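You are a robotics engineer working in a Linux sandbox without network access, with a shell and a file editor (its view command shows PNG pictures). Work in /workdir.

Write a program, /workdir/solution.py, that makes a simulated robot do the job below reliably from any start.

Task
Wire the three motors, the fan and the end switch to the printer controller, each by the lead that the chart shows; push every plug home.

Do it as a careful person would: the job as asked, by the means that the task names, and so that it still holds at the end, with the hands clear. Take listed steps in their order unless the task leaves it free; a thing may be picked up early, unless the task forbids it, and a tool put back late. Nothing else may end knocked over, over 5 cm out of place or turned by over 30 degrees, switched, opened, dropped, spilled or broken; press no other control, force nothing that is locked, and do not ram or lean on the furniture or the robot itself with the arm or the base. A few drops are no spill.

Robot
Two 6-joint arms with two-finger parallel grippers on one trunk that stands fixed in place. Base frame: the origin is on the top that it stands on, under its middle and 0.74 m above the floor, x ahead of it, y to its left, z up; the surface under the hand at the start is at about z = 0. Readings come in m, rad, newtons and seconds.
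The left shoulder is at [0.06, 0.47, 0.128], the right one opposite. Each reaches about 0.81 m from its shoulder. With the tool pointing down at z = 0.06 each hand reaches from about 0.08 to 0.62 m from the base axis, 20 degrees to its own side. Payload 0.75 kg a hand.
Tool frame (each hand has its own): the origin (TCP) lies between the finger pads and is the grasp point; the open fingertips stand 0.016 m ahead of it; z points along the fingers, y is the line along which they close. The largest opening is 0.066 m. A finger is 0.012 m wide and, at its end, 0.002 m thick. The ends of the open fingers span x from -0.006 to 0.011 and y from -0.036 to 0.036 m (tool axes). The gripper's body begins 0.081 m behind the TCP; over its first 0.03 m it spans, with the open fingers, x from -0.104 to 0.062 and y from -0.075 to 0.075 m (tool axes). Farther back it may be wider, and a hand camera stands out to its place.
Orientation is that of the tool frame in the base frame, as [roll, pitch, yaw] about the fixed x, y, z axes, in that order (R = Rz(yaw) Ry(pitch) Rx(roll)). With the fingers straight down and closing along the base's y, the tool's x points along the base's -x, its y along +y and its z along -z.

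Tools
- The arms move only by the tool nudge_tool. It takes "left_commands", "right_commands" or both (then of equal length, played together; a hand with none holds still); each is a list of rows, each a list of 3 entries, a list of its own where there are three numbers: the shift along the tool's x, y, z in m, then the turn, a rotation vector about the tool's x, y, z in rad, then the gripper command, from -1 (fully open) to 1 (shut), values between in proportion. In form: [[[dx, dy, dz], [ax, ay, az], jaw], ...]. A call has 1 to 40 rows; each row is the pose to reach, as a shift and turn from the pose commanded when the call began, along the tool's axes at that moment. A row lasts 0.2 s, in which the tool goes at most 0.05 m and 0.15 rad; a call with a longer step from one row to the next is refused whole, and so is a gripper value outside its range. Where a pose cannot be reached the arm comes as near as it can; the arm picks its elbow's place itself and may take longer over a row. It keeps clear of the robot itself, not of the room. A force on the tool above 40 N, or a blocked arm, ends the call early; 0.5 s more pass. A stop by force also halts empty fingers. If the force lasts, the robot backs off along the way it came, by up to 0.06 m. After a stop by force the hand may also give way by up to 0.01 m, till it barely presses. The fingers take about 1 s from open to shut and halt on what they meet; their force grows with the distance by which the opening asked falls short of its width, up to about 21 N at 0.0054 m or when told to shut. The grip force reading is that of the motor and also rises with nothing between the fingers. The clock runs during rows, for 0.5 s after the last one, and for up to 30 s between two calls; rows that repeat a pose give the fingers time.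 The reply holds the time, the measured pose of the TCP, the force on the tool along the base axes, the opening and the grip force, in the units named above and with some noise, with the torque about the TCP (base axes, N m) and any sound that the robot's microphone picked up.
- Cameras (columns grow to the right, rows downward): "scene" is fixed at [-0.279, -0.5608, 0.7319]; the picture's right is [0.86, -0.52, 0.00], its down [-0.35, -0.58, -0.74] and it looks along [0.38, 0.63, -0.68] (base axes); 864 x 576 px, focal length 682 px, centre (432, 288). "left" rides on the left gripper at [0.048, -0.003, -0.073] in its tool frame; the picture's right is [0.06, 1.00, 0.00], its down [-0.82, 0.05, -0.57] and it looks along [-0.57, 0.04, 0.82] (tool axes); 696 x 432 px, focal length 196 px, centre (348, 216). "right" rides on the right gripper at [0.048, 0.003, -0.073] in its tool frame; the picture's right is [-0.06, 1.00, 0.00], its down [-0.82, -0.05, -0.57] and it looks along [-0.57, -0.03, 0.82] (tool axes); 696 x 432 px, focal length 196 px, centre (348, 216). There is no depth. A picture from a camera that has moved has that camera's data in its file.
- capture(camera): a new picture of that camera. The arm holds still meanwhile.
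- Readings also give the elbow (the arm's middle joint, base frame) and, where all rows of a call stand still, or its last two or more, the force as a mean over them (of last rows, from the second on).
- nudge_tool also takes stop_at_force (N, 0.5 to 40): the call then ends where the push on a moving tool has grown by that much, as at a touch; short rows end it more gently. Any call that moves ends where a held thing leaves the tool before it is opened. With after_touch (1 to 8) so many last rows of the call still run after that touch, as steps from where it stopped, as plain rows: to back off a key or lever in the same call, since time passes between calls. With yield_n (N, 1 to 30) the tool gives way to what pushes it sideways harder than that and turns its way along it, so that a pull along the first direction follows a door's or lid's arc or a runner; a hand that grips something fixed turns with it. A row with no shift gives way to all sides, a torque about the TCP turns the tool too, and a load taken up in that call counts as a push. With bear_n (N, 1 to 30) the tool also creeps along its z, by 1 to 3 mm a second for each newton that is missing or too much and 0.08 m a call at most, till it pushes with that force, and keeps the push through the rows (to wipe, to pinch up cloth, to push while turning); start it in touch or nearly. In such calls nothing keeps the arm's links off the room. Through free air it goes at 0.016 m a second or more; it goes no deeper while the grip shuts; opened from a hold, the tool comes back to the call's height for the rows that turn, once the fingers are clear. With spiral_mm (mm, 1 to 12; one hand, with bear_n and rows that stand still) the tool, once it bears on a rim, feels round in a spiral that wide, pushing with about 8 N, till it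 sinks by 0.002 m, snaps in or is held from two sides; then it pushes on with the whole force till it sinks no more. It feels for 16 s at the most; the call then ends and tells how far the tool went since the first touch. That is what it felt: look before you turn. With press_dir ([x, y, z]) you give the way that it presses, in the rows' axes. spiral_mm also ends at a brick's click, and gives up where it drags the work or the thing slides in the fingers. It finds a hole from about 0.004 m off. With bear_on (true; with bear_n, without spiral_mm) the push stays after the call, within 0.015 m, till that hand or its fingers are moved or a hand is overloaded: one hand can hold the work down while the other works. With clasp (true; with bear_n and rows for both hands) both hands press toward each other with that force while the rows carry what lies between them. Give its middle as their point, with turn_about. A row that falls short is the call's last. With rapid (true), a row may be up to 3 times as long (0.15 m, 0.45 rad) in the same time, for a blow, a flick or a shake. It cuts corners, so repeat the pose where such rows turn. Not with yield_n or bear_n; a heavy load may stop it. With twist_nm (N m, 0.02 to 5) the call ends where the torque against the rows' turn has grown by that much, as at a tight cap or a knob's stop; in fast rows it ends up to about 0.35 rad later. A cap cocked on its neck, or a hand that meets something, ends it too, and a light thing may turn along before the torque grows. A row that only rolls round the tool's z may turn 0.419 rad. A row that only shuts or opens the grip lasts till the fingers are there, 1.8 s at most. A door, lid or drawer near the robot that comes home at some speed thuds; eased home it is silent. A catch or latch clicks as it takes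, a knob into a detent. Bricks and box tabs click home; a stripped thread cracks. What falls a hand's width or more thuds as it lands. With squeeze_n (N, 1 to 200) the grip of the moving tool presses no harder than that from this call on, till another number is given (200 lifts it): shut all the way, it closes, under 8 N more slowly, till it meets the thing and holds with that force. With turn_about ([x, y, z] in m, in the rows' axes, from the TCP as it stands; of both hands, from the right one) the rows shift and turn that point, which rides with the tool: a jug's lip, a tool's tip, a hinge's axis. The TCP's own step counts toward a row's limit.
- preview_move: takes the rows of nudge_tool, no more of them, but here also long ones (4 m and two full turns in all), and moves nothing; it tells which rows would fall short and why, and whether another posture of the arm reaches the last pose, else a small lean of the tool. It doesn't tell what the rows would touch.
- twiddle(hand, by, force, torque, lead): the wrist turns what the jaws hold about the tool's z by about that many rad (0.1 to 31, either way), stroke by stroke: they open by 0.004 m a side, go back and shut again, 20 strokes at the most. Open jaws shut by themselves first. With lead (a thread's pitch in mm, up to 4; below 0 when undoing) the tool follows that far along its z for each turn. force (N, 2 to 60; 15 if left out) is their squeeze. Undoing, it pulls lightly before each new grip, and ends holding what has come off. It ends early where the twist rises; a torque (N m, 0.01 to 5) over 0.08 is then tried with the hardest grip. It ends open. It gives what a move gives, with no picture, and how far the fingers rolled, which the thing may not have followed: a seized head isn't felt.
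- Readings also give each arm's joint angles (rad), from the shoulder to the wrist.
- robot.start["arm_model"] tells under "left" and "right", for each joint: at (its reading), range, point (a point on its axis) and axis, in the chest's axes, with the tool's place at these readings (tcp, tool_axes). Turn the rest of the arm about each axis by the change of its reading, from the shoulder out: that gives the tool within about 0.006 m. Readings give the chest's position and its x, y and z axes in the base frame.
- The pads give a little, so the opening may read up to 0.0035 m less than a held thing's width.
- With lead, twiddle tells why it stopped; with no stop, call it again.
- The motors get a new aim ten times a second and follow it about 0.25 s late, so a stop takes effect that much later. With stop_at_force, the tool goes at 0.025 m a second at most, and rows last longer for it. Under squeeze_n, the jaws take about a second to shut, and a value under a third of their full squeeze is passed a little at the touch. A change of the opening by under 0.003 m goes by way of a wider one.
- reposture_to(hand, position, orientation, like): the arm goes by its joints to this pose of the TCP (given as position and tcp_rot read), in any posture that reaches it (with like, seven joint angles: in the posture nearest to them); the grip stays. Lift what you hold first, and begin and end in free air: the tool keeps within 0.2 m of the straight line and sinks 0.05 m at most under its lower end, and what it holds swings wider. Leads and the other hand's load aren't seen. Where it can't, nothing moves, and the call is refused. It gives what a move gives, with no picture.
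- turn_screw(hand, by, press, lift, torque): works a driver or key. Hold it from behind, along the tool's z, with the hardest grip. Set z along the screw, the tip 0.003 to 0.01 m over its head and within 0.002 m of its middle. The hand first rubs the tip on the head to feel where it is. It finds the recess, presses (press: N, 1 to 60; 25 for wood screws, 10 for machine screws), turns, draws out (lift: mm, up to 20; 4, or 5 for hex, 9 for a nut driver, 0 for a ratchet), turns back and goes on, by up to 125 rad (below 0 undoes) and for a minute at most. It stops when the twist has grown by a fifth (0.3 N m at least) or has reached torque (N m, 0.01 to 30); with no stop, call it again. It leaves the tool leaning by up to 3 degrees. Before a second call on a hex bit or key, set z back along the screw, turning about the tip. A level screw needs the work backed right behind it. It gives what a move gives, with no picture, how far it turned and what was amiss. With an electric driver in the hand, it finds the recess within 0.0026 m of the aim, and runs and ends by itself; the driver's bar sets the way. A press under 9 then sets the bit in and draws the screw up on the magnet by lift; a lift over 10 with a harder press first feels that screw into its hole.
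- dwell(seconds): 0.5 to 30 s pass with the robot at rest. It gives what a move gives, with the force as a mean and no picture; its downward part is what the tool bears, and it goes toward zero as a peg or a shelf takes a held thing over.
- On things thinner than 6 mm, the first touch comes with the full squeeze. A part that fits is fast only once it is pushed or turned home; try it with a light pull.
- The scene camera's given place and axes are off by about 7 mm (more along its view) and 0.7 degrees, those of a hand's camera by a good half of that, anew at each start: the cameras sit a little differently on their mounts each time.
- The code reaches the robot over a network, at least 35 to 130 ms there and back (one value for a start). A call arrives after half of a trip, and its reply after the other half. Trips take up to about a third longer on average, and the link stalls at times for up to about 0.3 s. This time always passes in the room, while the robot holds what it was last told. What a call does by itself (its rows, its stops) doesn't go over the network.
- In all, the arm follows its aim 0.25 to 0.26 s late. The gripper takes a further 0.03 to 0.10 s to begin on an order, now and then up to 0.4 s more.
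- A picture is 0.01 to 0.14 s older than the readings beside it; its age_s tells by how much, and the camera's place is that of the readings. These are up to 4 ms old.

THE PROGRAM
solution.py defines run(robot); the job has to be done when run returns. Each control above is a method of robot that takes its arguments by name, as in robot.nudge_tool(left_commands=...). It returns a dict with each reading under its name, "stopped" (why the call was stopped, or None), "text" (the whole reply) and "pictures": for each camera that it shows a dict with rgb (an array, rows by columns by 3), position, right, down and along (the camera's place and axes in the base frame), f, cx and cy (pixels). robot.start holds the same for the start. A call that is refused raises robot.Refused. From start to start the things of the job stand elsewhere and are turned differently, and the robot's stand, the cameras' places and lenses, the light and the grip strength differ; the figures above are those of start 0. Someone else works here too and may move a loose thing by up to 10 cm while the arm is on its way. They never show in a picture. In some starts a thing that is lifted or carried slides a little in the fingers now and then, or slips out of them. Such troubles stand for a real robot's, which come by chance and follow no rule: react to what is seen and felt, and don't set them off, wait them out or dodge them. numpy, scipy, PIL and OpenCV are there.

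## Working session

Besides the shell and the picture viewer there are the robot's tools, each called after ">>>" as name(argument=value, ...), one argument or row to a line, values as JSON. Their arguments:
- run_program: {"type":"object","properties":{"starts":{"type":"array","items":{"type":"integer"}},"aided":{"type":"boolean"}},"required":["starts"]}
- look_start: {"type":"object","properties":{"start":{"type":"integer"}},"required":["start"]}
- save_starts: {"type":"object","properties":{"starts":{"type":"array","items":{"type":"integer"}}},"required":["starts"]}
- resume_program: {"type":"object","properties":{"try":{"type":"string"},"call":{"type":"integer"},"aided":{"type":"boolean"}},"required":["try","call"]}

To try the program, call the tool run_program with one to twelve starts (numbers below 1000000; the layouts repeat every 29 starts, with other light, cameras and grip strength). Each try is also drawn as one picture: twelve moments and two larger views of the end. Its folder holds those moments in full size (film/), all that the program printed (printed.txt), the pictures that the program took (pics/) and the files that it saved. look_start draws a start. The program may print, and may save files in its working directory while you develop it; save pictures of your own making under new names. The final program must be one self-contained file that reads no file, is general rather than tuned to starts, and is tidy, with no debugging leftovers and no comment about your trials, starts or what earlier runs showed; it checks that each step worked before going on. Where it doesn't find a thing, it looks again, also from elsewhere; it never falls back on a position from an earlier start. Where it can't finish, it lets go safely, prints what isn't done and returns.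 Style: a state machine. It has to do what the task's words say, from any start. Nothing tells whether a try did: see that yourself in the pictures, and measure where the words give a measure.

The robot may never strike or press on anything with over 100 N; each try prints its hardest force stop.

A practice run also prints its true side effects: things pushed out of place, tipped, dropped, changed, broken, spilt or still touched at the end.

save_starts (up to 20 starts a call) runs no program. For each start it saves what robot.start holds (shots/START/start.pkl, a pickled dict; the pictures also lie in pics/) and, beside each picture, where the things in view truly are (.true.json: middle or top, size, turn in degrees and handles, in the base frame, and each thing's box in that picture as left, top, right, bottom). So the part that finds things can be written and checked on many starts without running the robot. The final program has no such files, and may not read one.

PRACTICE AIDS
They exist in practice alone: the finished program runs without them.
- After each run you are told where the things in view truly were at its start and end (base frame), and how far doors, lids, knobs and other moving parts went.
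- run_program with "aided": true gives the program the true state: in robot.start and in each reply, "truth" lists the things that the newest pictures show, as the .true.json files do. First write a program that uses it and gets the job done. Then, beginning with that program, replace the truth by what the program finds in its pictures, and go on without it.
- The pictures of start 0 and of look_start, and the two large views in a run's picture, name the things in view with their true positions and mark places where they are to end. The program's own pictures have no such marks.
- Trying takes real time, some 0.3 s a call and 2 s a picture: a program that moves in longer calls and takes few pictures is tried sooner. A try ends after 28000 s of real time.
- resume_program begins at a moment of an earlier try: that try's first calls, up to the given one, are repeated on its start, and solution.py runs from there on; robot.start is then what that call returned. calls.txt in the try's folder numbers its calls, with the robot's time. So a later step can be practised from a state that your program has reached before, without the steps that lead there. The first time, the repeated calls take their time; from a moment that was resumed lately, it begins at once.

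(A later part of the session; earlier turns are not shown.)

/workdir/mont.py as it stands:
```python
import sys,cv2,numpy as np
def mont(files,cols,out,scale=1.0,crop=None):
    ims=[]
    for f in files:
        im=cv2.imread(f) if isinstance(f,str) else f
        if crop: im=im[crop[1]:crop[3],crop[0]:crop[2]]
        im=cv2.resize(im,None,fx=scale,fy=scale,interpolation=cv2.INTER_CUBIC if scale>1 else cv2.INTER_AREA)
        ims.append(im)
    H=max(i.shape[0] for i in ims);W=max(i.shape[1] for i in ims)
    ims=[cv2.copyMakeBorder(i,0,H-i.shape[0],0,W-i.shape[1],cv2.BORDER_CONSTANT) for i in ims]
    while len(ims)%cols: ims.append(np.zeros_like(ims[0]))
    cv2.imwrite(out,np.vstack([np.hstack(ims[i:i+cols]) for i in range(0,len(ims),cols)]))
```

```bash
cd /workdir; d=$(ls -d runs/* | tail -1); cut -c1-330 $d/printed.txt | head -30; python3 - <<E
import pickle
from mont import *
L=pickle.load(open('$d/log.pkl','rb'))
ims=[r['pictures']['right']['rgb'][100:432,200:500,::-1] for t,r in L if 'right' in r.get('pictures',{}) and not t.startswith('pre')]
mont(ims,4,'v/a.png',1.5)
E
```

```text
 left t 2.0 [0.2005, 0.1999, 0.1994] [3.135, -0.004, 3.14] F [2.6, -5.5, 1.6] w 0.0659 0.0 None []
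 right t 3.7 [0.2005, -0.1488, 0.1955] [-3.129, -0.002, -3.14] F [3.3, 7.9, 2.9] w 0.0661 0.0 None []
 right t 5.5 [0.1902, -0.0984, 0.0755] [3.124, 0.016, -2.995] F [1.5, 0.3, 3.7] w 0.0361 0.1 None []
 right t 6.7 [0.1795, -0.1025, 0.0413] [-3.142, -0.002, -2.981] F [0.4, 0.1, 2.6] w 0.0361 0.1 None []
plug [ 0.18871321 -0.0977832   0.006     ]
 right t 7.8 [0.1835, -0.1009, 0.025] [-3.129, -0.009, -2.981] F [-2.9, -5.7, 0.5] w 0.0361 0.2 None []
 right t 8.8 [0.1888, -0.0978, 0.0193] [-3.136, 0.001, -2.983] F [-2.3, -6.1, 0.7] w 0.0361 0.1 None []
 right t 9.8 [0.1913, -0.0957, 0.0179] [3.135, 0.005, -2.981] F [-0.3, -2.8, 2.8] w 0.0361 0.1 None []
 right t 11.9 [0.1915, -0.0952, 0.0178] [3.129, 0.003, -2.981] F [-0.9, -0.6, 2.5] w 0.0151 21.5 None []
[{'name': 'red plug', 'centre': [0.176, -0.022, 0.006], 'size': [0.016, 0.012, 0.041], 'yaw': -81.0, 'tilt': 90, 'foot_top_z': [0.0, 0.012]}, {'name': 'red plug', 'centre': [0.188, -0.101, 0.006], 'size': [0.016, 0.012, 0.041], 'yaw': -78.0, 'tilt': 90, 'foot_top_z': [0.0, 0.012]}]
 right t 13.2 [0.1888, -0.1017, 0.0443] [-3.123, -0.012, -2.991] F [0.2, -0.6, -5.8] w 0.0151 21.0 None []
 right t 14.4 [0.2229, -0.0757, 0.0505] [3.124, 0.01, -3.136] F [-3.6, -6.8, -0.3] w 0.0151 20.8 None []
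 right t 15.3 [0.2244, -0.0779, 0.0422] [3.141, 0.002, 3.14] F [-1.2, -4.1, 1.7] w 0.0151 21.2 None []
[{'name': 'red plug', 'centre': [0.176, -0.022, 0.006], 'size': [0.016, 0.012, 0.041], 'yaw': -82.0, 'tilt': 90, 'foot_top_z': [0.0, 0.012]}, {'name': 'red plug', 'centre': [0.221, -0.083, 0.03], 'size': [0.016, 0.012, 0.041], 'yaw': -87.0, 'tilt': 90, 'foot_top_z': [0.024, 0.036]}]
 right t 16.4 [0.246, -0.0783, 0.0381] [3.14, 0.004, 3.136] F [-3.9, -7.8, 0.0] w 0.0151 20.7 None []
 right t 17.4 [0.245, -0.0774, 0.0391] [-3.141, -0.004, -3.136] F [-2.8, -5.5, -0.5] w 0.0151 20.9 None []
[{'name': 'red plug', 'centre': [0.177, -0.02, 0.006], 'size': [0.016, 0.012, 0.041], 'yaw': -86.0, 'tilt': 90, 'foot_top_z': [0.0, 0.012]}, {'name': 'red plug', 'centre': [0.241, -0.082, 0.027], 'size': [0.016, 0.012, 0.041], 'yaw': -87.0, 'tilt': 90, 'foot_top_z': [0.021, 0.033]}]
 right t 19.0 [0.1898, -0.0963, 0.0415] [-3.124, -0.007, -2.992] F [3.7, 8.6, -1.5] w 0.0151 20.9 None []
 right t 20.0 [0.1893, -0.096, 0.0286] [3.121, 0.01, -2.981] F [0.4, 1.6, 2.2] w 0.0151 21.2 None []
 right t 21.9 [0.1891, -0.0963, 0.0282] [3.121, 0.01, -2.983] F [1.3, 1.4, 2.7] w 0.0357 0.1 None []
 right t 23.4 [0.1903, -0.0985, 0.0585] [-3.134, 0.251, -2.981] F [1.9, 7.3, -3.1] w 0.0357 0.1 None []
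 right t 24.4 [0.1785, -0.0978, 0.0492] [3.129, 0.271, -2.99] F [0.7, 1.9, 3.1] w 0.0357 0.0 None []
plug [ 0.18766913 -0.09793281  0.006     ]
 right t 25.7 [0.1833, -0.0982, 0.0274] [3.14, 0.263, -2.981] F [-0.7, -1.2, 1.9] w 0.0357 0.0 None []
 right t 26.7 [0.1848, -0.0974, 0.0196] [3.14, 0.264, -2.977] F [0.5, 1.0, 2.7] w 0.0357 0.1 None []
 right t 27.8 [0.1846, -0.098, 0.0174] [-3.138, 0.26, -2.977] F [-1.9, -1.5, 6.9] w 0.0359 0.1 None []
 right t 30.1 [0.1842, -0.0962, 0.0173] [3.136, 0.264, -2.986] F [-1.9, 0.8, 6.9] w 0.0152 20.7 None []
[{'name': 'red plug', 'centre': [0.177, -0.02, 0.006], 'size': [0.016, 0.012, 0.041], 'yaw': -86.0, 'tilt': 90, 'foot_top_z': [0.0, 0.012]}, {'name': 'red plug', 'centre': [0.187, -0.102, 0.006], 'size': [0.016, 0.012, 0.041], 'yaw': -78.0, 'tilt': 90, 'foot_top_z': [0.0, 0.012]}]
 right t 31.3 [0.1855, -0.106, 0.0413] [-3.105, 0.249, -2.981] F [-0.6, -0.3, -5.4] w 0.0152 20.4 None []
 right t 32.5 [0.2242, -0.0768, 0.0491] [3.124, 0.263, -3.14] F [-2.0, -6.4, -0.1] w 0.0152 21.1 None []
```

View /workdir/v/a.png

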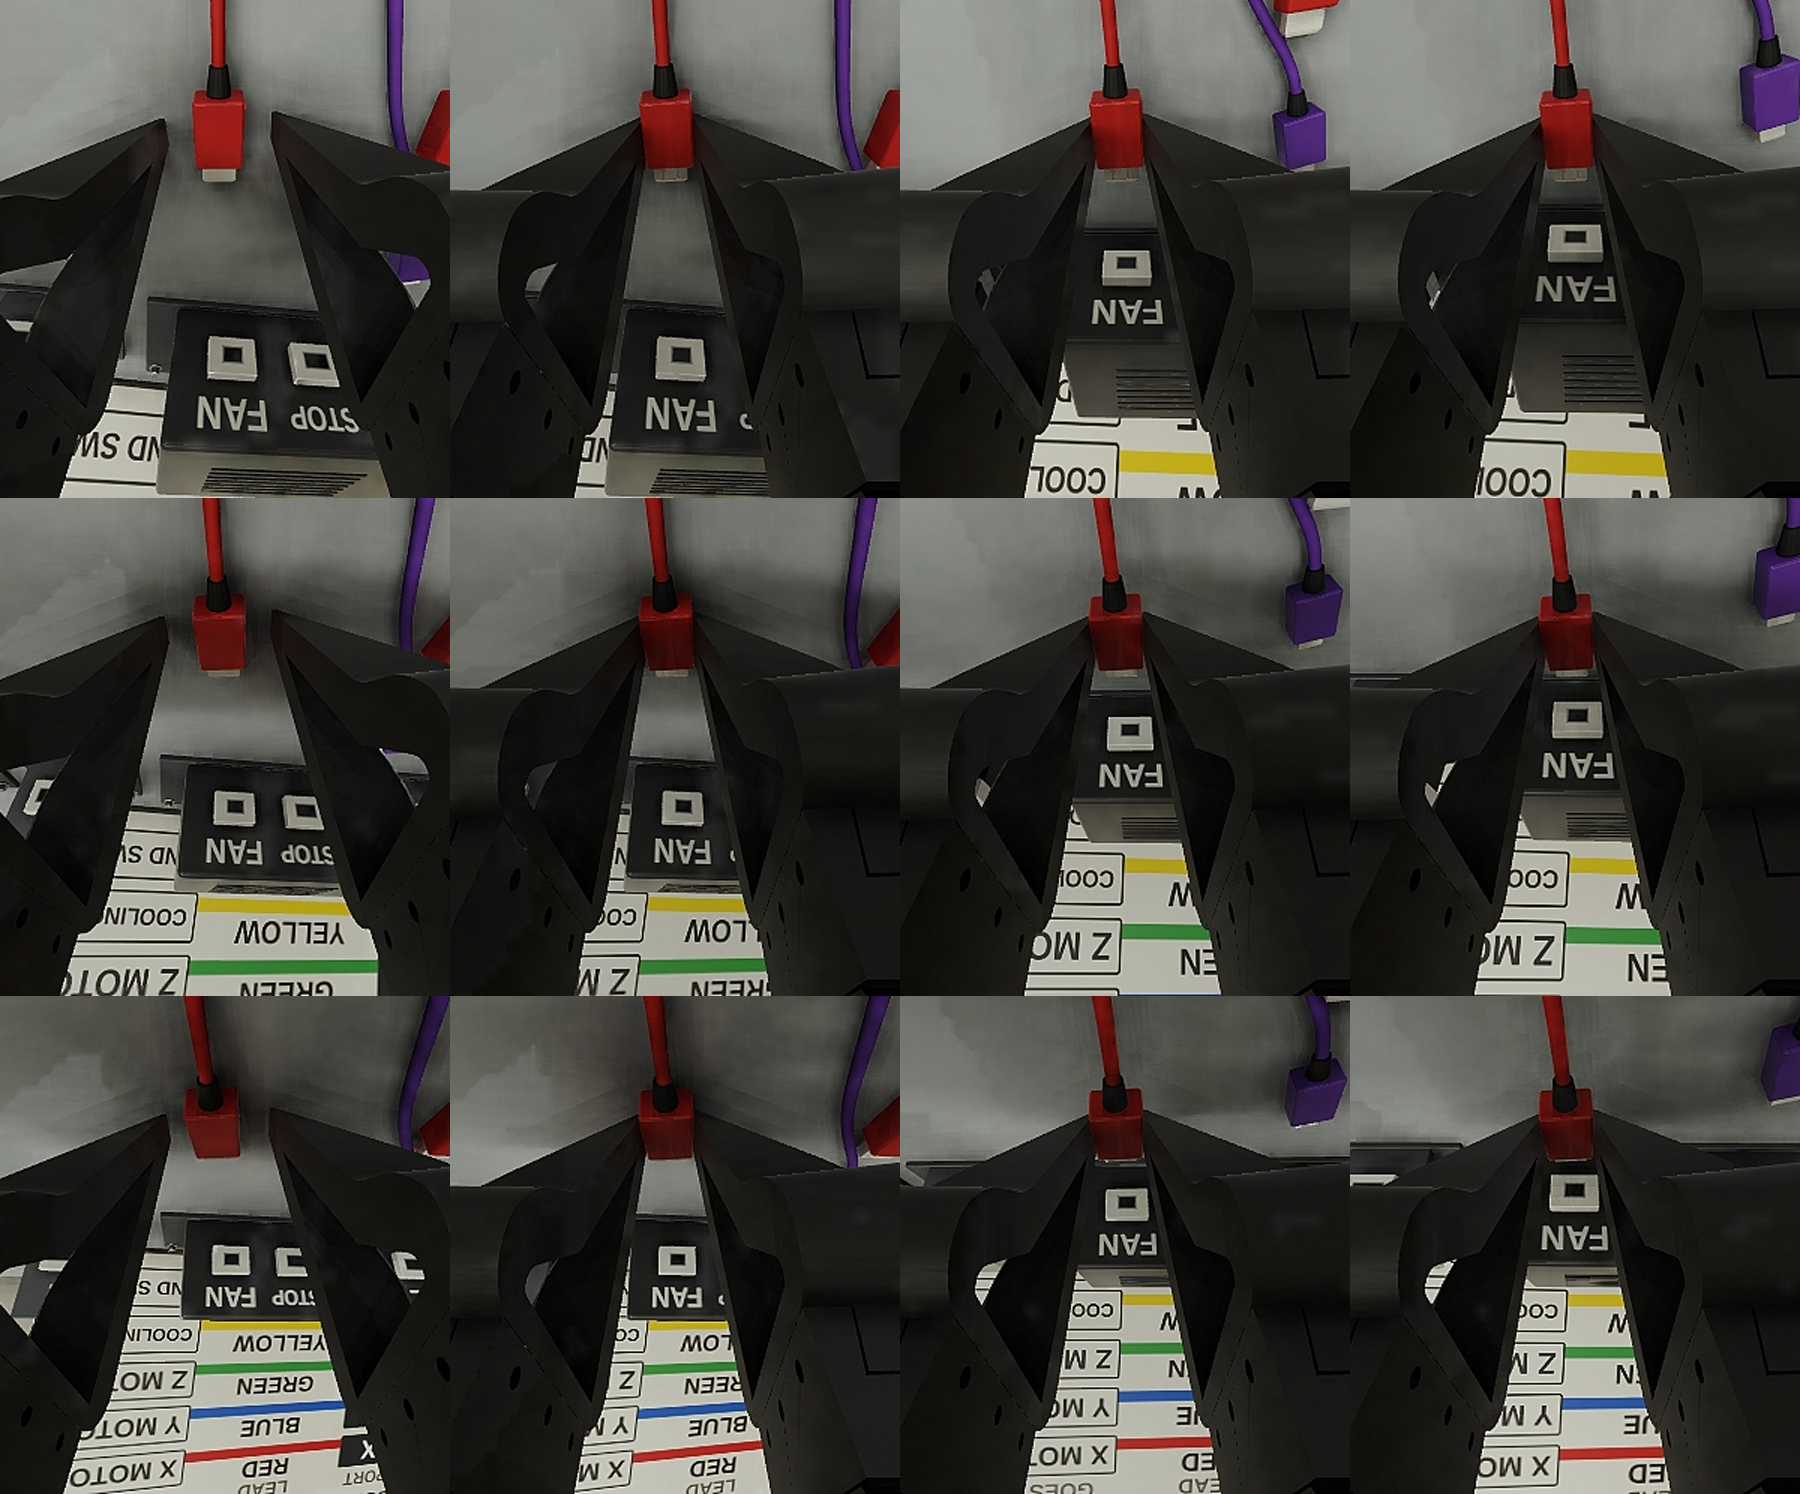

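```bash
cd /workdir; cat > xlib.py <<'E'
import numpy as np, pickle, cv2
from scipy.spatial.transform import Rotation as Rot
def rot(rpy): return Rot.from_euler('xyz',rpy).as_matrix()
def Rz(a): return Rot.from_euler('z',a).as_matrix()
def Ry(a): return Rot.from_euler('y',a).as_matrix()
def rv(R): return Rot.from_matrix(R).as_rotvec()
def ex(w): return Rot.from_rotvec(w).as_matrix()
DOWN=np.diag([-1.,1,-1])
def att(yaw,tilt): return Rz(np.radians(yaw))@Ry(-np.radians(tilt))@DOWN
J6=[0,1,3,4,5,6]
class Kin:
    def __init__(s,start,h):
        m=start['arm_model'][h]; c=np.array(start['chest position']); A=np.array(start['chest axes']).T
        s.at=np.array(m['at'])[J6]; s.pt=np.array(m['point'])[J6]@A.T+c; s.ax=np.array(m['axis'])[J6]@A.T
        s.ax/=np.linalg.norm(s.ax,axis=1)[:,None]
        s.tcp=A@np.array(m['tcp'])+c; s.R=Rot.from_matrix(A@np.array(m['tool_axes']).T).as_matrix(); s.rng=np.array(m['range'])[J6]
    def fk(s,q):
        R=np.eye(3);t=np.zeros(3);P=[];A=[]
        for k in range(6):
            P.append(R@s.pt[k]+t);A.append(R@s.ax[k])
            E=ex(s.ax[k]*(q[k]-s.at[k])); t=t+R@(s.pt[k]-E@s.pt[k]); R=R@E
        p=R@s.tcp+t; P=np.array(P);A=np.array(A)
        return p,R@s.R,np.vstack([np.cross(A,p-P).T,A.T])
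    def ik(s,p,R,q):
        q=np.array(q,float)
        for _ in range(30):
            p0,R0,J=s.fk(q); e=np.r_[p-p0,rv(R@R0.T)]
            if np.abs(e).max()<1e-6: break
            d=np.linalg.solve(J.T@J+1e-7*np.eye(6),J.T@e); q+=d*min(1,.3/np.abs(d).max())
        return q
class X:
    def __init__(s,robot):
        s.r=robot; s.last=robot.start; s.log=[]; s.jaw={'left':-1,'right':-1}
        s.kin={h:Kin(robot.start,h) for h in s.jaw}
        s.cmd={h:s.pose(h) for h in s.jaw}; s.log.append(('start',dict(robot.start),dict(s.cmd)))
    def pose(s,h): return np.array(s.last[h+'_position']),rot(s.last[h+'_tcp_rot'])
    def q(s,h): return s.kin[h].ik(*s.pose(h),np.array(s.last[h+'_joint angles'])[J6])
    def path(s,h,poses,jaw=None,tag='',**kw):
        if jaw is not None: s.jaw[h]=jaw
        p0,R0=s.cmd[h]
        rows=[[(R0.T@(p-p0)).tolist(),rv(R0.T@R).tolist(),s.jaw[h]] for p,R in poses]
        r=s.r.nudge_tool(**{h+'_commands':rows},**kw); s.last=r
        s.cmd[h]=s.pose(h) if r['stopped'] else poses[-1]
        s.log.append((tag,dict(r),dict(s.cmd)))
        print(tag,h,'t',r['time_s'],r[h+'_position'],r[h+'_tcp_rot'],'F',r[h+'_ft_force'],'w',r[h+'_width'],r['stopped'],[l for l in r['text'].split('\n') if not l.startswith(('left','right','chest','time_s'))])
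        return r
    def go(s,h,p=None,R=None,jaw=None,step=0.03,hold=1,tag='',**kw):
        p0,R0=s.cmd[h]
        p=p0 if p is None else np.array(p,float); R=R0 if R is None else R
        w=rv(R@R0.T)
        n=int(max(1,np.ceil(np.linalg.norm(p-p0)/step),np.ceil(np.linalg.norm(w)/0.12)))
        return s.path(h,[(p0+(p-p0)*min(k,n)/n,ex(w*min(k,n)/n)@R0) for k in range(1,n+1+hold)],jaw,tag,**kw)
    def cap(s,c,tag=''):
        r=s.r.capture(camera=c); s.log.append((tag,dict(r),dict(s.cmd))); return r
    def save(s): pickle.dump(s.log,open('log.pkl','wb'))
E
cat > body.py <<'E'
def run(robot):
    x=X(robot)
    x.go('left',[0.22,0.3,0.22],DOWN); x.go('right',[0.22,-0.3,0.22],DOWN)
    for h,sg in (('left',1),('right',-1)):
        x.go(h,[0.24,sg*0.2,0.14],att(0,45)); x.cap(h,'ov1')
        x.go(h,[0.24,sg*0.08,0.10],att(-sg*15,45)); x.cap(h,'ov2')
        x.go(h,[0.24,sg*0.15,0.2],att(0,-5)); x.cap(h,'ov3')
        x.go(h,[0.22,sg*0.3,0.22],DOWN)
    h='right'
    x.go(h,[0.21,-0.05,0.07],att(0,25)); x.cap(h,'base')
    k=x.kin[h]; q0=k.ik(*x.cmd[h],x.q(h))
    for j in range(6):
        for i,d in enumerate((.04,.045,.05,.04,.03,.02,.01,0,-.01,-.02,0)):
            q=q0.copy(); q[j]+=d*(-1 if j in(1,2) else 1)
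            x.go(h,*k.fk(q)[:2],hold=0,tag='j%d'%j)
            if i in (2,9): x.cap(h,'j%d'%j)
    x.go(h,hold=10,tag='wait');x.go(h,hold=10,tag='wait')
    x.save()
E
cat xlib.py body.py > solution.py
```

```text
(no output)
```

>>> run_program(
  starts=[1,2,6],
)

```text
start 1: the program ran to its end; ended at 82 s after 98 calls; force stops 0; side effects: none; picture: runs/004_start1/film.png
truly, at the start (base frame, m): red lead middle [0.051, -0.06, 0.003]; red plug middle [0.173, -0.082, 0.006], turned -119.0 degrees; red plug middle [0.135, -0.152, 0.006], turned -119.0 degrees; blue lead middle [0.127, 0.376, 0.003]; blue plug middle [0.249, 0.357, 0.006], turned -118.0 degrees; blue plug middle [0.212, 0.286, 0.006], turned -118.0 degrees; green lead middle [0.059, 0.198, 0.004]; green plug middle [0.154, 0.277, 0.006], turned -70.0 degrees; green plug middle [0.18, 0.211, 0.006], turned -64.0 degrees; yellow lead middle [0.064, -0.238, 0.003]; yellow plug middle [0.182, -0.203, 0.006], turned -92.0 degrees; yellow plug middle [0.179, -0.283, 0.006], turned -92.0 degrees; purple lead middle [0.082, 0.14, 0.003]; purple plug middle [0.204, 0.119, 0.006], turned -114.0 degrees; purple plug middle [0.166, 0.049, 0.006], turned -118.0 degrees; wiring chart middle [0.512, 0.097, 0.133], turned -92.0 degrees
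truly, at the end (base frame, m): red lead middle [0.051, -0.06, 0.003]; red plug middle [0.173, -0.082, 0.006], turned -119.0 degrees; red plug middle [0.135, -0.152, 0.006], turned -119.0 degrees; blue lead middle [0.127, 0.376, 0.003]; blue plug middle [0.249, 0.357, 0.006], turned -118.0 degrees; blue plug middle [0.212, 0.286, 0.006], turned -118.0 degrees; green lead middle [0.059, 0.198, 0.004]; green plug middle [0.154, 0.277, 0.006], turned -70.0 degrees; green plug middle [0.18, 0.211, 0.006], turned -64.0 degrees; yellow lead middle [0.064, -0.238, 0.003]; yellow plug middle [0.182, -0.203, 0.006], turned -92.0 degrees; yellow plug middle [0.179, -0.283, 0.006], turned -92.0 degrees; purple lead middle [0.082, 0.14, 0.003]; purple plug middle [0.204, 0.119, 0.006], turned -114.0 degrees; purple plug middle [0.166, 0.049, 0.006], turned -118.0 degrees; wiring chart middle [0.512, 0.097, 0.133], turned -92.0 degrees
ght t 59.3 [0.2112, -0.0521, 0.0686] [-3.133, 0.443, -3.138] F [-0.6, -3.7, -3.3] w 0.0661 None []
j4 right t 60.0 [0.2114, -0.0582, 0.0689] [-3.105, 0.443, -3.14] F [0.0, 1.3, -2.8] w 0.0661 None []
j4 right t 60.9 [0.2116, -0.0601, 0.0695] [-3.096, 0.445, -3.141] F [0.2, -1.0, -1.7] w 0.0661 None []
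j4 right t 61.7 [0.2111, -0.0602, 0.0693] [-3.094, 0.442, -3.139] F [1.5, 6.1, -1.4] w 0.0661 None []
j4 right t 62.5 [0.2111, -0.0604, 0.0694] [-3.094, 0.442, -3.14] F [-0.2, 1.3, -1.7] w 0.0661 None []
j4 right t 63.3 [0.2114, -0.0584, 0.0692] [-3.102, 0.443, -3.138] F [0.1, 2.2, -0.1] w 0.0661 None []
j4 right t 64.1 [0.2116, -0.0569, 0.0694] [-3.112, 0.443, -3.142] F [0.9, 0.4, -1.1] w 0.0661 None []
j4 right t 64.8 [0.2112, -0.0546, 0.0694] [-3.124, 0.441, -3.141] F [-0.1, -0.9, -1.0] w 0.0661 None []
j4 right t 65.6 [0.2111, -0.052, 0.0695] [-3.138, 0.44, -3.142] F [0.7, 2.0, -0.1] w 0.0661 None []
j4 right t 66.4 [0.211, -0.0512, 0.0699] [-3.14, 0.442, -3.141] F [-0.4, -5.4, -1.1] w 0.0661 None []
j4 right t 67.1 [0.2103, -0.0477, 0.0698] [3.126, 0.436, 3.14] F [0.4, 0.7, 0.0] w 0.0661 None []
j4 right t 68.2 [0.2104, -0.0498, 0.0702] [3.138, 0.436, 3.14] F [0.8, 1.2, -1.6] w 0.0661 None []
j5 right t 68.9 [0.2112, -0.0501, 0.0702] [3.119, 0.44, 3.093] F [1.2, 3.6, 0.1] w 0.0661 None []
j5 right t 69.7 [0.2109, -0.0502, 0.07] [3.119, 0.438, 3.094] F [0.1, 3.6, -0.7] w 0.0661 None []
j5 right t 70.5 [0.2108, -0.0503, 0.07] [3.119, 0.438, 3.094] F [0.6, 4.5, -0.4] w 0.0661 None []
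j5 right t 71.3 [0.2108, -0.0504, 0.07] [3.119, 0.438, 3.094] F [0.7, 3.1, 0.6] w 0.0661 None []
j5 right t 72.1 [0.2109, -0.0504, 0.07] [3.121, 0.44, 3.098] F [-0.2, 3.0, -0.9] w 0.0661 None []
j5 right t 72.8 [0.2111, -0.0505, 0.0701] [3.126, 0.44, 3.108] F [0.0, 5.7, 1.0] w 0.0661 None []
j5 right t 73.6 [0.2108, -0.051, 0.0701] [3.136, 0.44, 3.129] F [0.3, -0.4, -2.2] w 0.0661 None []
j5 right t 74.4 [0.2105, -0.0509, 0.07] [3.14, 0.438, 3.136] F [0.1, 2.8, 0.4] w 0.0661 None []
j5 right t 75.2 [0.2106, -0.0508, 0.0701] [3.142, 0.44, 3.14] F [0.4, -0.7, -0.4] w 0.0661 None []
j5 right t 75.9 [0.2107, -0.0508, 0.0702] [-3.136, 0.439, -3.131] F [0.2, 2.4, 0.3] w 0.0661 None []
j5 right t 76.8 [0.2106, -0.0509, 0.0701] [-3.142, 0.44, 3.142] F [-0.1, 0.9, -0.5] w 0.0661 None []
wait right t 79.5 [0.2106, -0.0509, 0.0702] [-3.142, 0.44, 3.142] F [0.7, 2.1, -0.7] w 0.0661 None []
wait right t 82.3 [0.2106, -0.0509, 0.0702] [3.14, 0.44, 3.142] F [-0.3, 1.6, -0.4] w 0.0661 None []

start 2: the program ran to its end; ended at 84 s after 98 calls; force stops 0; side effects: none; picture: runs/004_start2/film.png
truly, at the start (base frame, m): red lead middle [0.017, -0.077, 0.003]; red plug middle [0.138, -0.101, 0.006], turned -120.0 degrees; red plug middle [0.098, -0.17, 0.006], turned -120.0 degrees; blue lead middle [0.124, 0.257, 0.003]; blue plug middle [0.239, 0.303, 0.006], turned -87.0 degrees; blue plug middle [0.243, 0.223, 0.006], turned -87.0 degrees; green lead middle [0.001, 0.125, 0.003]; green plug middle [0.124, 0.142, 0.006], turned -101.0 degrees; green plug middle [0.109, 0.064, 0.006], turned -101.0 degrees; yellow lead middle [0.013, -0.253, 0.003]; yellow plug middle [0.13, -0.213, 0.006], turned -90.0 degrees; yellow plug middle [0.131, -0.293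, 0.006], turned -90.0 degrees; purple lead middle [0.094, -0.132, 0.007]; purple plug middle [0.202, -0.075, 0.006], turned -83.0 degrees; purple plug middle [0.212, -0.154, 0.006], turned -83.0 degrees; wiring chart middle [0.524, -0.057, 0.133], turned -89.0 degrees
truly, at the end (base frame, m): red lead middle [0.017, -0.077, 0.003]; red plug middle [0.138, -0.101, 0.006], turned -120.0 degrees; red plug middle [0.098, -0.17, 0.006], turned -120.0 degrees; blue lead middle [0.124, 0.257, 0.003]; blue plug middle [0.239, 0.303, 0.006], turned -87.0 degrees; blue plug middle [0.243, 0.223, 0.006], turned -87.0 degrees; green lead middle [0.001, 0.125, 0.003]; green plug middle [0.124, 0.142, 0.006], turned -101.0 degrees; green plug middle [0.109, 0.064, 0.006], turned -101.0 degrees; yellow lead middle [0.013, -0.253, 0.003]; yellow plug middle [0.13, -0.213, 0.006], turned -90.0 degrees; yellow plug middle [0.131, -0.293, 0.006], turned -90.0 degrees; purple lead middle [0.094, -0.132, 0.007]; purple plug middle [0.202, -0.075, 0.006], turned -83.0 degrees; purple plug middle [0.212, -0.154, 0.006], turned -83.0 degrees; wiring chart middle [0.524, -0.057, 0.133], turned -89.0 degrees
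-0.052, 0.0662] [-3.128, 0.447, -3.135] F [-0.1, 1.3, -2.0] w 0.0659 None []
j4 right t 61.1 [0.2122, -0.0597, 0.0667] [-3.091, 0.447, -3.136] F [1.0, 0.6, -2.8] w 0.0659 None []
j4 right t 61.9 [0.2119, -0.0599, 0.0668] [-3.089, 0.445, -3.136] F [0.6, 3.6, -2.6] w 0.0659 None []
j4 right t 62.7 [0.2122, -0.0617, 0.0671] [-3.079, 0.445, -3.133] F [-0.6, -2.7, -1.9] w 0.0659 None []
j4 right t 63.6 [0.2122, -0.0614, 0.0672] [-3.08, 0.447, -3.136] F [0.4, -0.8, -0.6] w 0.0659 None []
j4 right t 64.4 [0.2113, -0.0601, 0.0667] [-3.088, 0.442, -3.133] F [-0.8, -1.0, -1.1] w 0.0659 None []
j4 right t 65.2 [0.2116, -0.0574, 0.067] [-3.1, 0.443, -3.133] F [-0.4, 1.1, -1.5] w 0.0659 None []
j4 right t 65.9 [0.2112, -0.0538, 0.0667] [-3.117, 0.44, -3.131] F [0.7, 5.1, -0.5] w 0.0659 None []
j4 right t 66.7 [0.2112, -0.0531, 0.0666] [-3.123, 0.439, -3.132] F [0.6, 0.4, -1.3] w 0.0659 None []
j4 right t 67.5 [0.2107, -0.0492, 0.0666] [3.14, 0.438, -3.136] F [0.5, 6.3, -1.0] w 0.0659 None []
j4 right t 68.3 [0.2107, -0.049, 0.0666] [3.14, 0.438, -3.136] F [-0.6, -1.1, -2.4] w 0.0659 None []
j4 right t 69.2 [0.2108, -0.0493, 0.0667] [3.14, 0.438, -3.136] F [0.9, 5.0, -1.2] w 0.0659 None []
j5 right t 70.0 [0.211, -0.0503, 0.0669] [3.128, 0.44, 3.108] F [1.0, 6.9, -2.2] w 0.0659 None []
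j5 right t 70.8 [0.2115, -0.0504, 0.0672] [3.122, 0.442, 3.096] F [1.8, 3.0, -1.7] w 0.0659 None []
j5 right t 71.6 [0.2107, -0.0512, 0.067] [3.126, 0.438, 3.093] F [0.3, 0.3, -1.3] w 0.0659 None []
j5 right t 72.4 [0.2111, -0.0513, 0.0672] [3.131, 0.44, 3.103] F [-0.4, 0.9, -0.1] w 0.0659 None []
j5 right t 73.2 [0.2111, -0.0513, 0.0673] [3.135, 0.44, 3.11] F [0.2, 0.6, -1.1] w 0.0659 None []
j5 right t 74.0 [0.2111, -0.0513, 0.0674] [3.136, 0.44, 3.119] F [-0.2, 0.7, -2.0] w 0.0659 None []
j5 right t 74.8 [0.2111, -0.0514, 0.0675] [-3.142, 0.44, 3.128] F [0.1, -3.0, -0.6] w 0.0659 None []
j5 right t 75.6 [0.2111, -0.0516, 0.0675] [-3.133, 0.44, -3.136] F [0.3, 0.5, -0.7] w 0.0659 None []
j5 right t 76.4 [0.2111, -0.0516, 0.0676] [-3.133, 0.44, -3.136] F [0.4, -1.6, -1.0] w 0.0659 None []
j5 right t 77.2 [0.2111, -0.052, 0.0677] [-3.123, 0.44, -3.119] F [0.5, 0.9, -1.7] w 0.0659 None []
j5 right t 78.1 [0.2111, -0.0519, 0.0678] [-3.129, 0.44, -3.133] F [1.3, 3.3, -0.5] w 0.0659 None []
wait right t 80.9 [0.211, -0.0518, 0.068] [-3.131, 0.44, -3.133] F [0.8, 3.7, -1.0] w 0.0659 None []
wait right t 83.7 [0.2109, -0.0516, 0.0681] [-3.131, 0.44, -3.133] F [-0.4, 3.4, -0.8] w 0.0659 None []

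start 6: the program ran to its end; ended at 81 s after 98 calls; force stops 0; side effects: none; picture: runs/004_start6/film.png
truly, at the start (base frame, m): red lead middle [0.047, -0.208, 0.003]; red plug middle [0.139, -0.124, 0.006], turned -69.0 degrees; red plug middle [0.17, -0.198, 0.006], turned -68.0 degrees; blue lead middle [0.062, 0.266, 0.003]; blue plug middle [0.132, 0.368, 0.006], turned -53.0 degrees; blue plug middle [0.18, 0.304, 0.006], turned -53.0 degrees; green lead middle [0.065, 0.1, 0.003]; green plug middle [0.158, 0.181, 0.006], turned -67.0 degrees; green plug middle [0.189, 0.107, 0.006], turned -69.0 degrees; yellow lead middle [-0.024, -0.235, 0.002]; yellow plug middle [0.09, -0.182, 0.006], turned -81.0 degrees; yellow plug middle [0.096, -0.265, 0.006], turned -84.0 degrees; purple lead middle [0.076, -0.003, 0.004]; purple plug middle [0.2, 0.003, 0.006], turned -105.0 degrees; purple plug middle [0.178, -0.073, 0.006], turned -104.0 degrees; wiring chart middle [0.517, -0.089, 0.133], turned -87.0 degrees
truly, at the end (base frame, m): red lead middle [0.047, -0.208, 0.003]; red plug middle [0.139, -0.124, 0.006], turned -69.0 degrees; red plug middle [0.17, -0.198, 0.006], turned -68.0 degrees; blue lead middle [0.062, 0.266, 0.003]; blue plug middle [0.132, 0.368, 0.006], turned -53.0 degrees; blue plug middle [0.18, 0.304, 0.006], turned -53.0 degrees; green lead middle [0.065, 0.1, 0.003]; green plug middle [0.158, 0.181, 0.006], turned -67.0 degrees; green plug middle [0.189, 0.107, 0.006], turned -69.0 degrees; yellow lead middle [-0.024, -0.235, 0.002]; yellow plug middle [0.09, -0.182, 0.006], turned -81.0 degrees; yellow plug middle [0.096, -0.265, 0.006], turned -84.0 degrees; purple lead middle [0.076, -0.003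, 0.004]; purple plug middle [0.2, 0.003, 0.006], turned -105.0 degrees; purple plug middle [0.178, -0.073, 0.006], turned -104.0 degrees; wiring chart middle [0.517, -0.089, 0.133], turned -87.0 degrees
] [-3.126, 0.443, -3.134] F [0.9, 1.7, -1.7] w 0.0659 None []
j4 right t 59.4 [0.2123, -0.0584, 0.0673] [-3.098, 0.447, -3.138] F [0.3, 1.8, -2.4] w 0.0659 None []
j4 right t 60.2 [0.2124, -0.0585, 0.0674] [-3.096, 0.447, -3.138] F [1.4, 6.0, -1.5] w 0.0659 None []
j4 right t 60.9 [0.2126, -0.0596, 0.0674] [-3.091, 0.449, -3.138] F [0.5, 4.1, -2.0] w 0.0659 None []
j4 right t 61.8 [0.2126, -0.0598, 0.0675] [-3.091, 0.449, -3.138] F [0.3, -1.5, -2.1] w 0.0659 None []
j4 right t 62.5 [0.2122, -0.0588, 0.0674] [-3.095, 0.445, -3.133] F [-0.8, -0.5, -1.0] w 0.0659 None []
j4 right t 63.3 [0.2119, -0.0563, 0.0674] [-3.11, 0.443, 3.141] F [-0.4, 1.2, -1.0] w 0.0659 None []
j4 right t 64.0 [0.212, -0.0543, 0.0674] [-3.119, 0.445, -3.14] F [0.4, 0.7, -1.4] w 0.0659 None []
j4 right t 64.9 [0.2115, -0.0519, 0.0672] [-3.131, 0.442, -3.14] F [0.7, 2.0, -0.3] w 0.0659 None []
j4 right t 65.7 [0.2113, -0.0503, 0.0672] [-3.136, 0.44, -3.136] F [-0.5, -1.2, -0.8] w 0.0659 None []
j4 right t 66.4 [0.2112, -0.0488, 0.0672] [3.138, 0.44, -3.137] F [0.3, 1.5, -1.5] w 0.0659 None []
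j4 right t 67.2 [0.2114, -0.0501, 0.0674] [-3.142, 0.442, 3.14] F [0.9, 1.1, -0.7] w 0.0659 None []
j5 right t 68.0 [0.2116, -0.0511, 0.0675] [3.129, 0.443, 3.102] F [0.6, 3.4, -0.2] w 0.0659 None []
j5 right t 68.7 [0.2116, -0.0511, 0.0675] [3.129, 0.443, 3.102] F [0.9, 2.9, -1.3] w 0.0659 None []
j5 right t 69.5 [0.2116, -0.0514, 0.0676] [3.128, 0.443, 3.094] F [0.3, -1.6, -1.5] w 0.0659 None []
j5 right t 70.3 [0.2116, -0.0513, 0.0677] [3.128, 0.443, 3.094] F [1.5, -1.1, -1.7] w 0.0659 None []
j5 right t 71.1 [0.2117, -0.051, 0.0678] [3.128, 0.443, 3.102] F [0.5, 3.2, -0.4] w 0.0659 None []
j5 right t 71.8 [0.2115, -0.0514, 0.0677] [3.14, 0.442, 3.122] F [-0.1, 0.4, -2.4] w 0.0659 None []
j5 right t 72.6 [0.2115, -0.0511, 0.0676] [3.138, 0.442, 3.126] F [0.9, 6.2, -0.3] w 0.0659 None []
j5 right t 73.3 [0.2117, -0.0512, 0.0678] [-3.138, 0.443, 3.14] F [0.0, -0.8, -0.5] w 0.0659 None []
j5 right t 74.2 [0.2114, -0.0519, 0.0677] [-3.126, 0.442, -3.131] F [-1.4, -1.1, -0.5] w 0.0659 None []
j5 right t 74.9 [0.2114, -0.0517, 0.0678] [-3.126, 0.441, -3.126] F [-0.6, 2.7, -0.9] w 0.0659 None []
j5 right t 75.7 [0.2109, -0.0516, 0.0677] [-3.128, 0.438, -3.129] F [-0.3, 0.4, -1.2] w 0.0659 None []
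wait right t 78.5 [0.2109, -0.0514, 0.0679] [-3.129, 0.438, -3.131] F [1.2, 0.5, -1.3] w 0.0659 None []
wait right t 81.3 [0.2109, -0.0515, 0.0684] [-3.129, 0.438, -3.131] F [0.4, 1.4, -0.4] w 0.0659 None []
```

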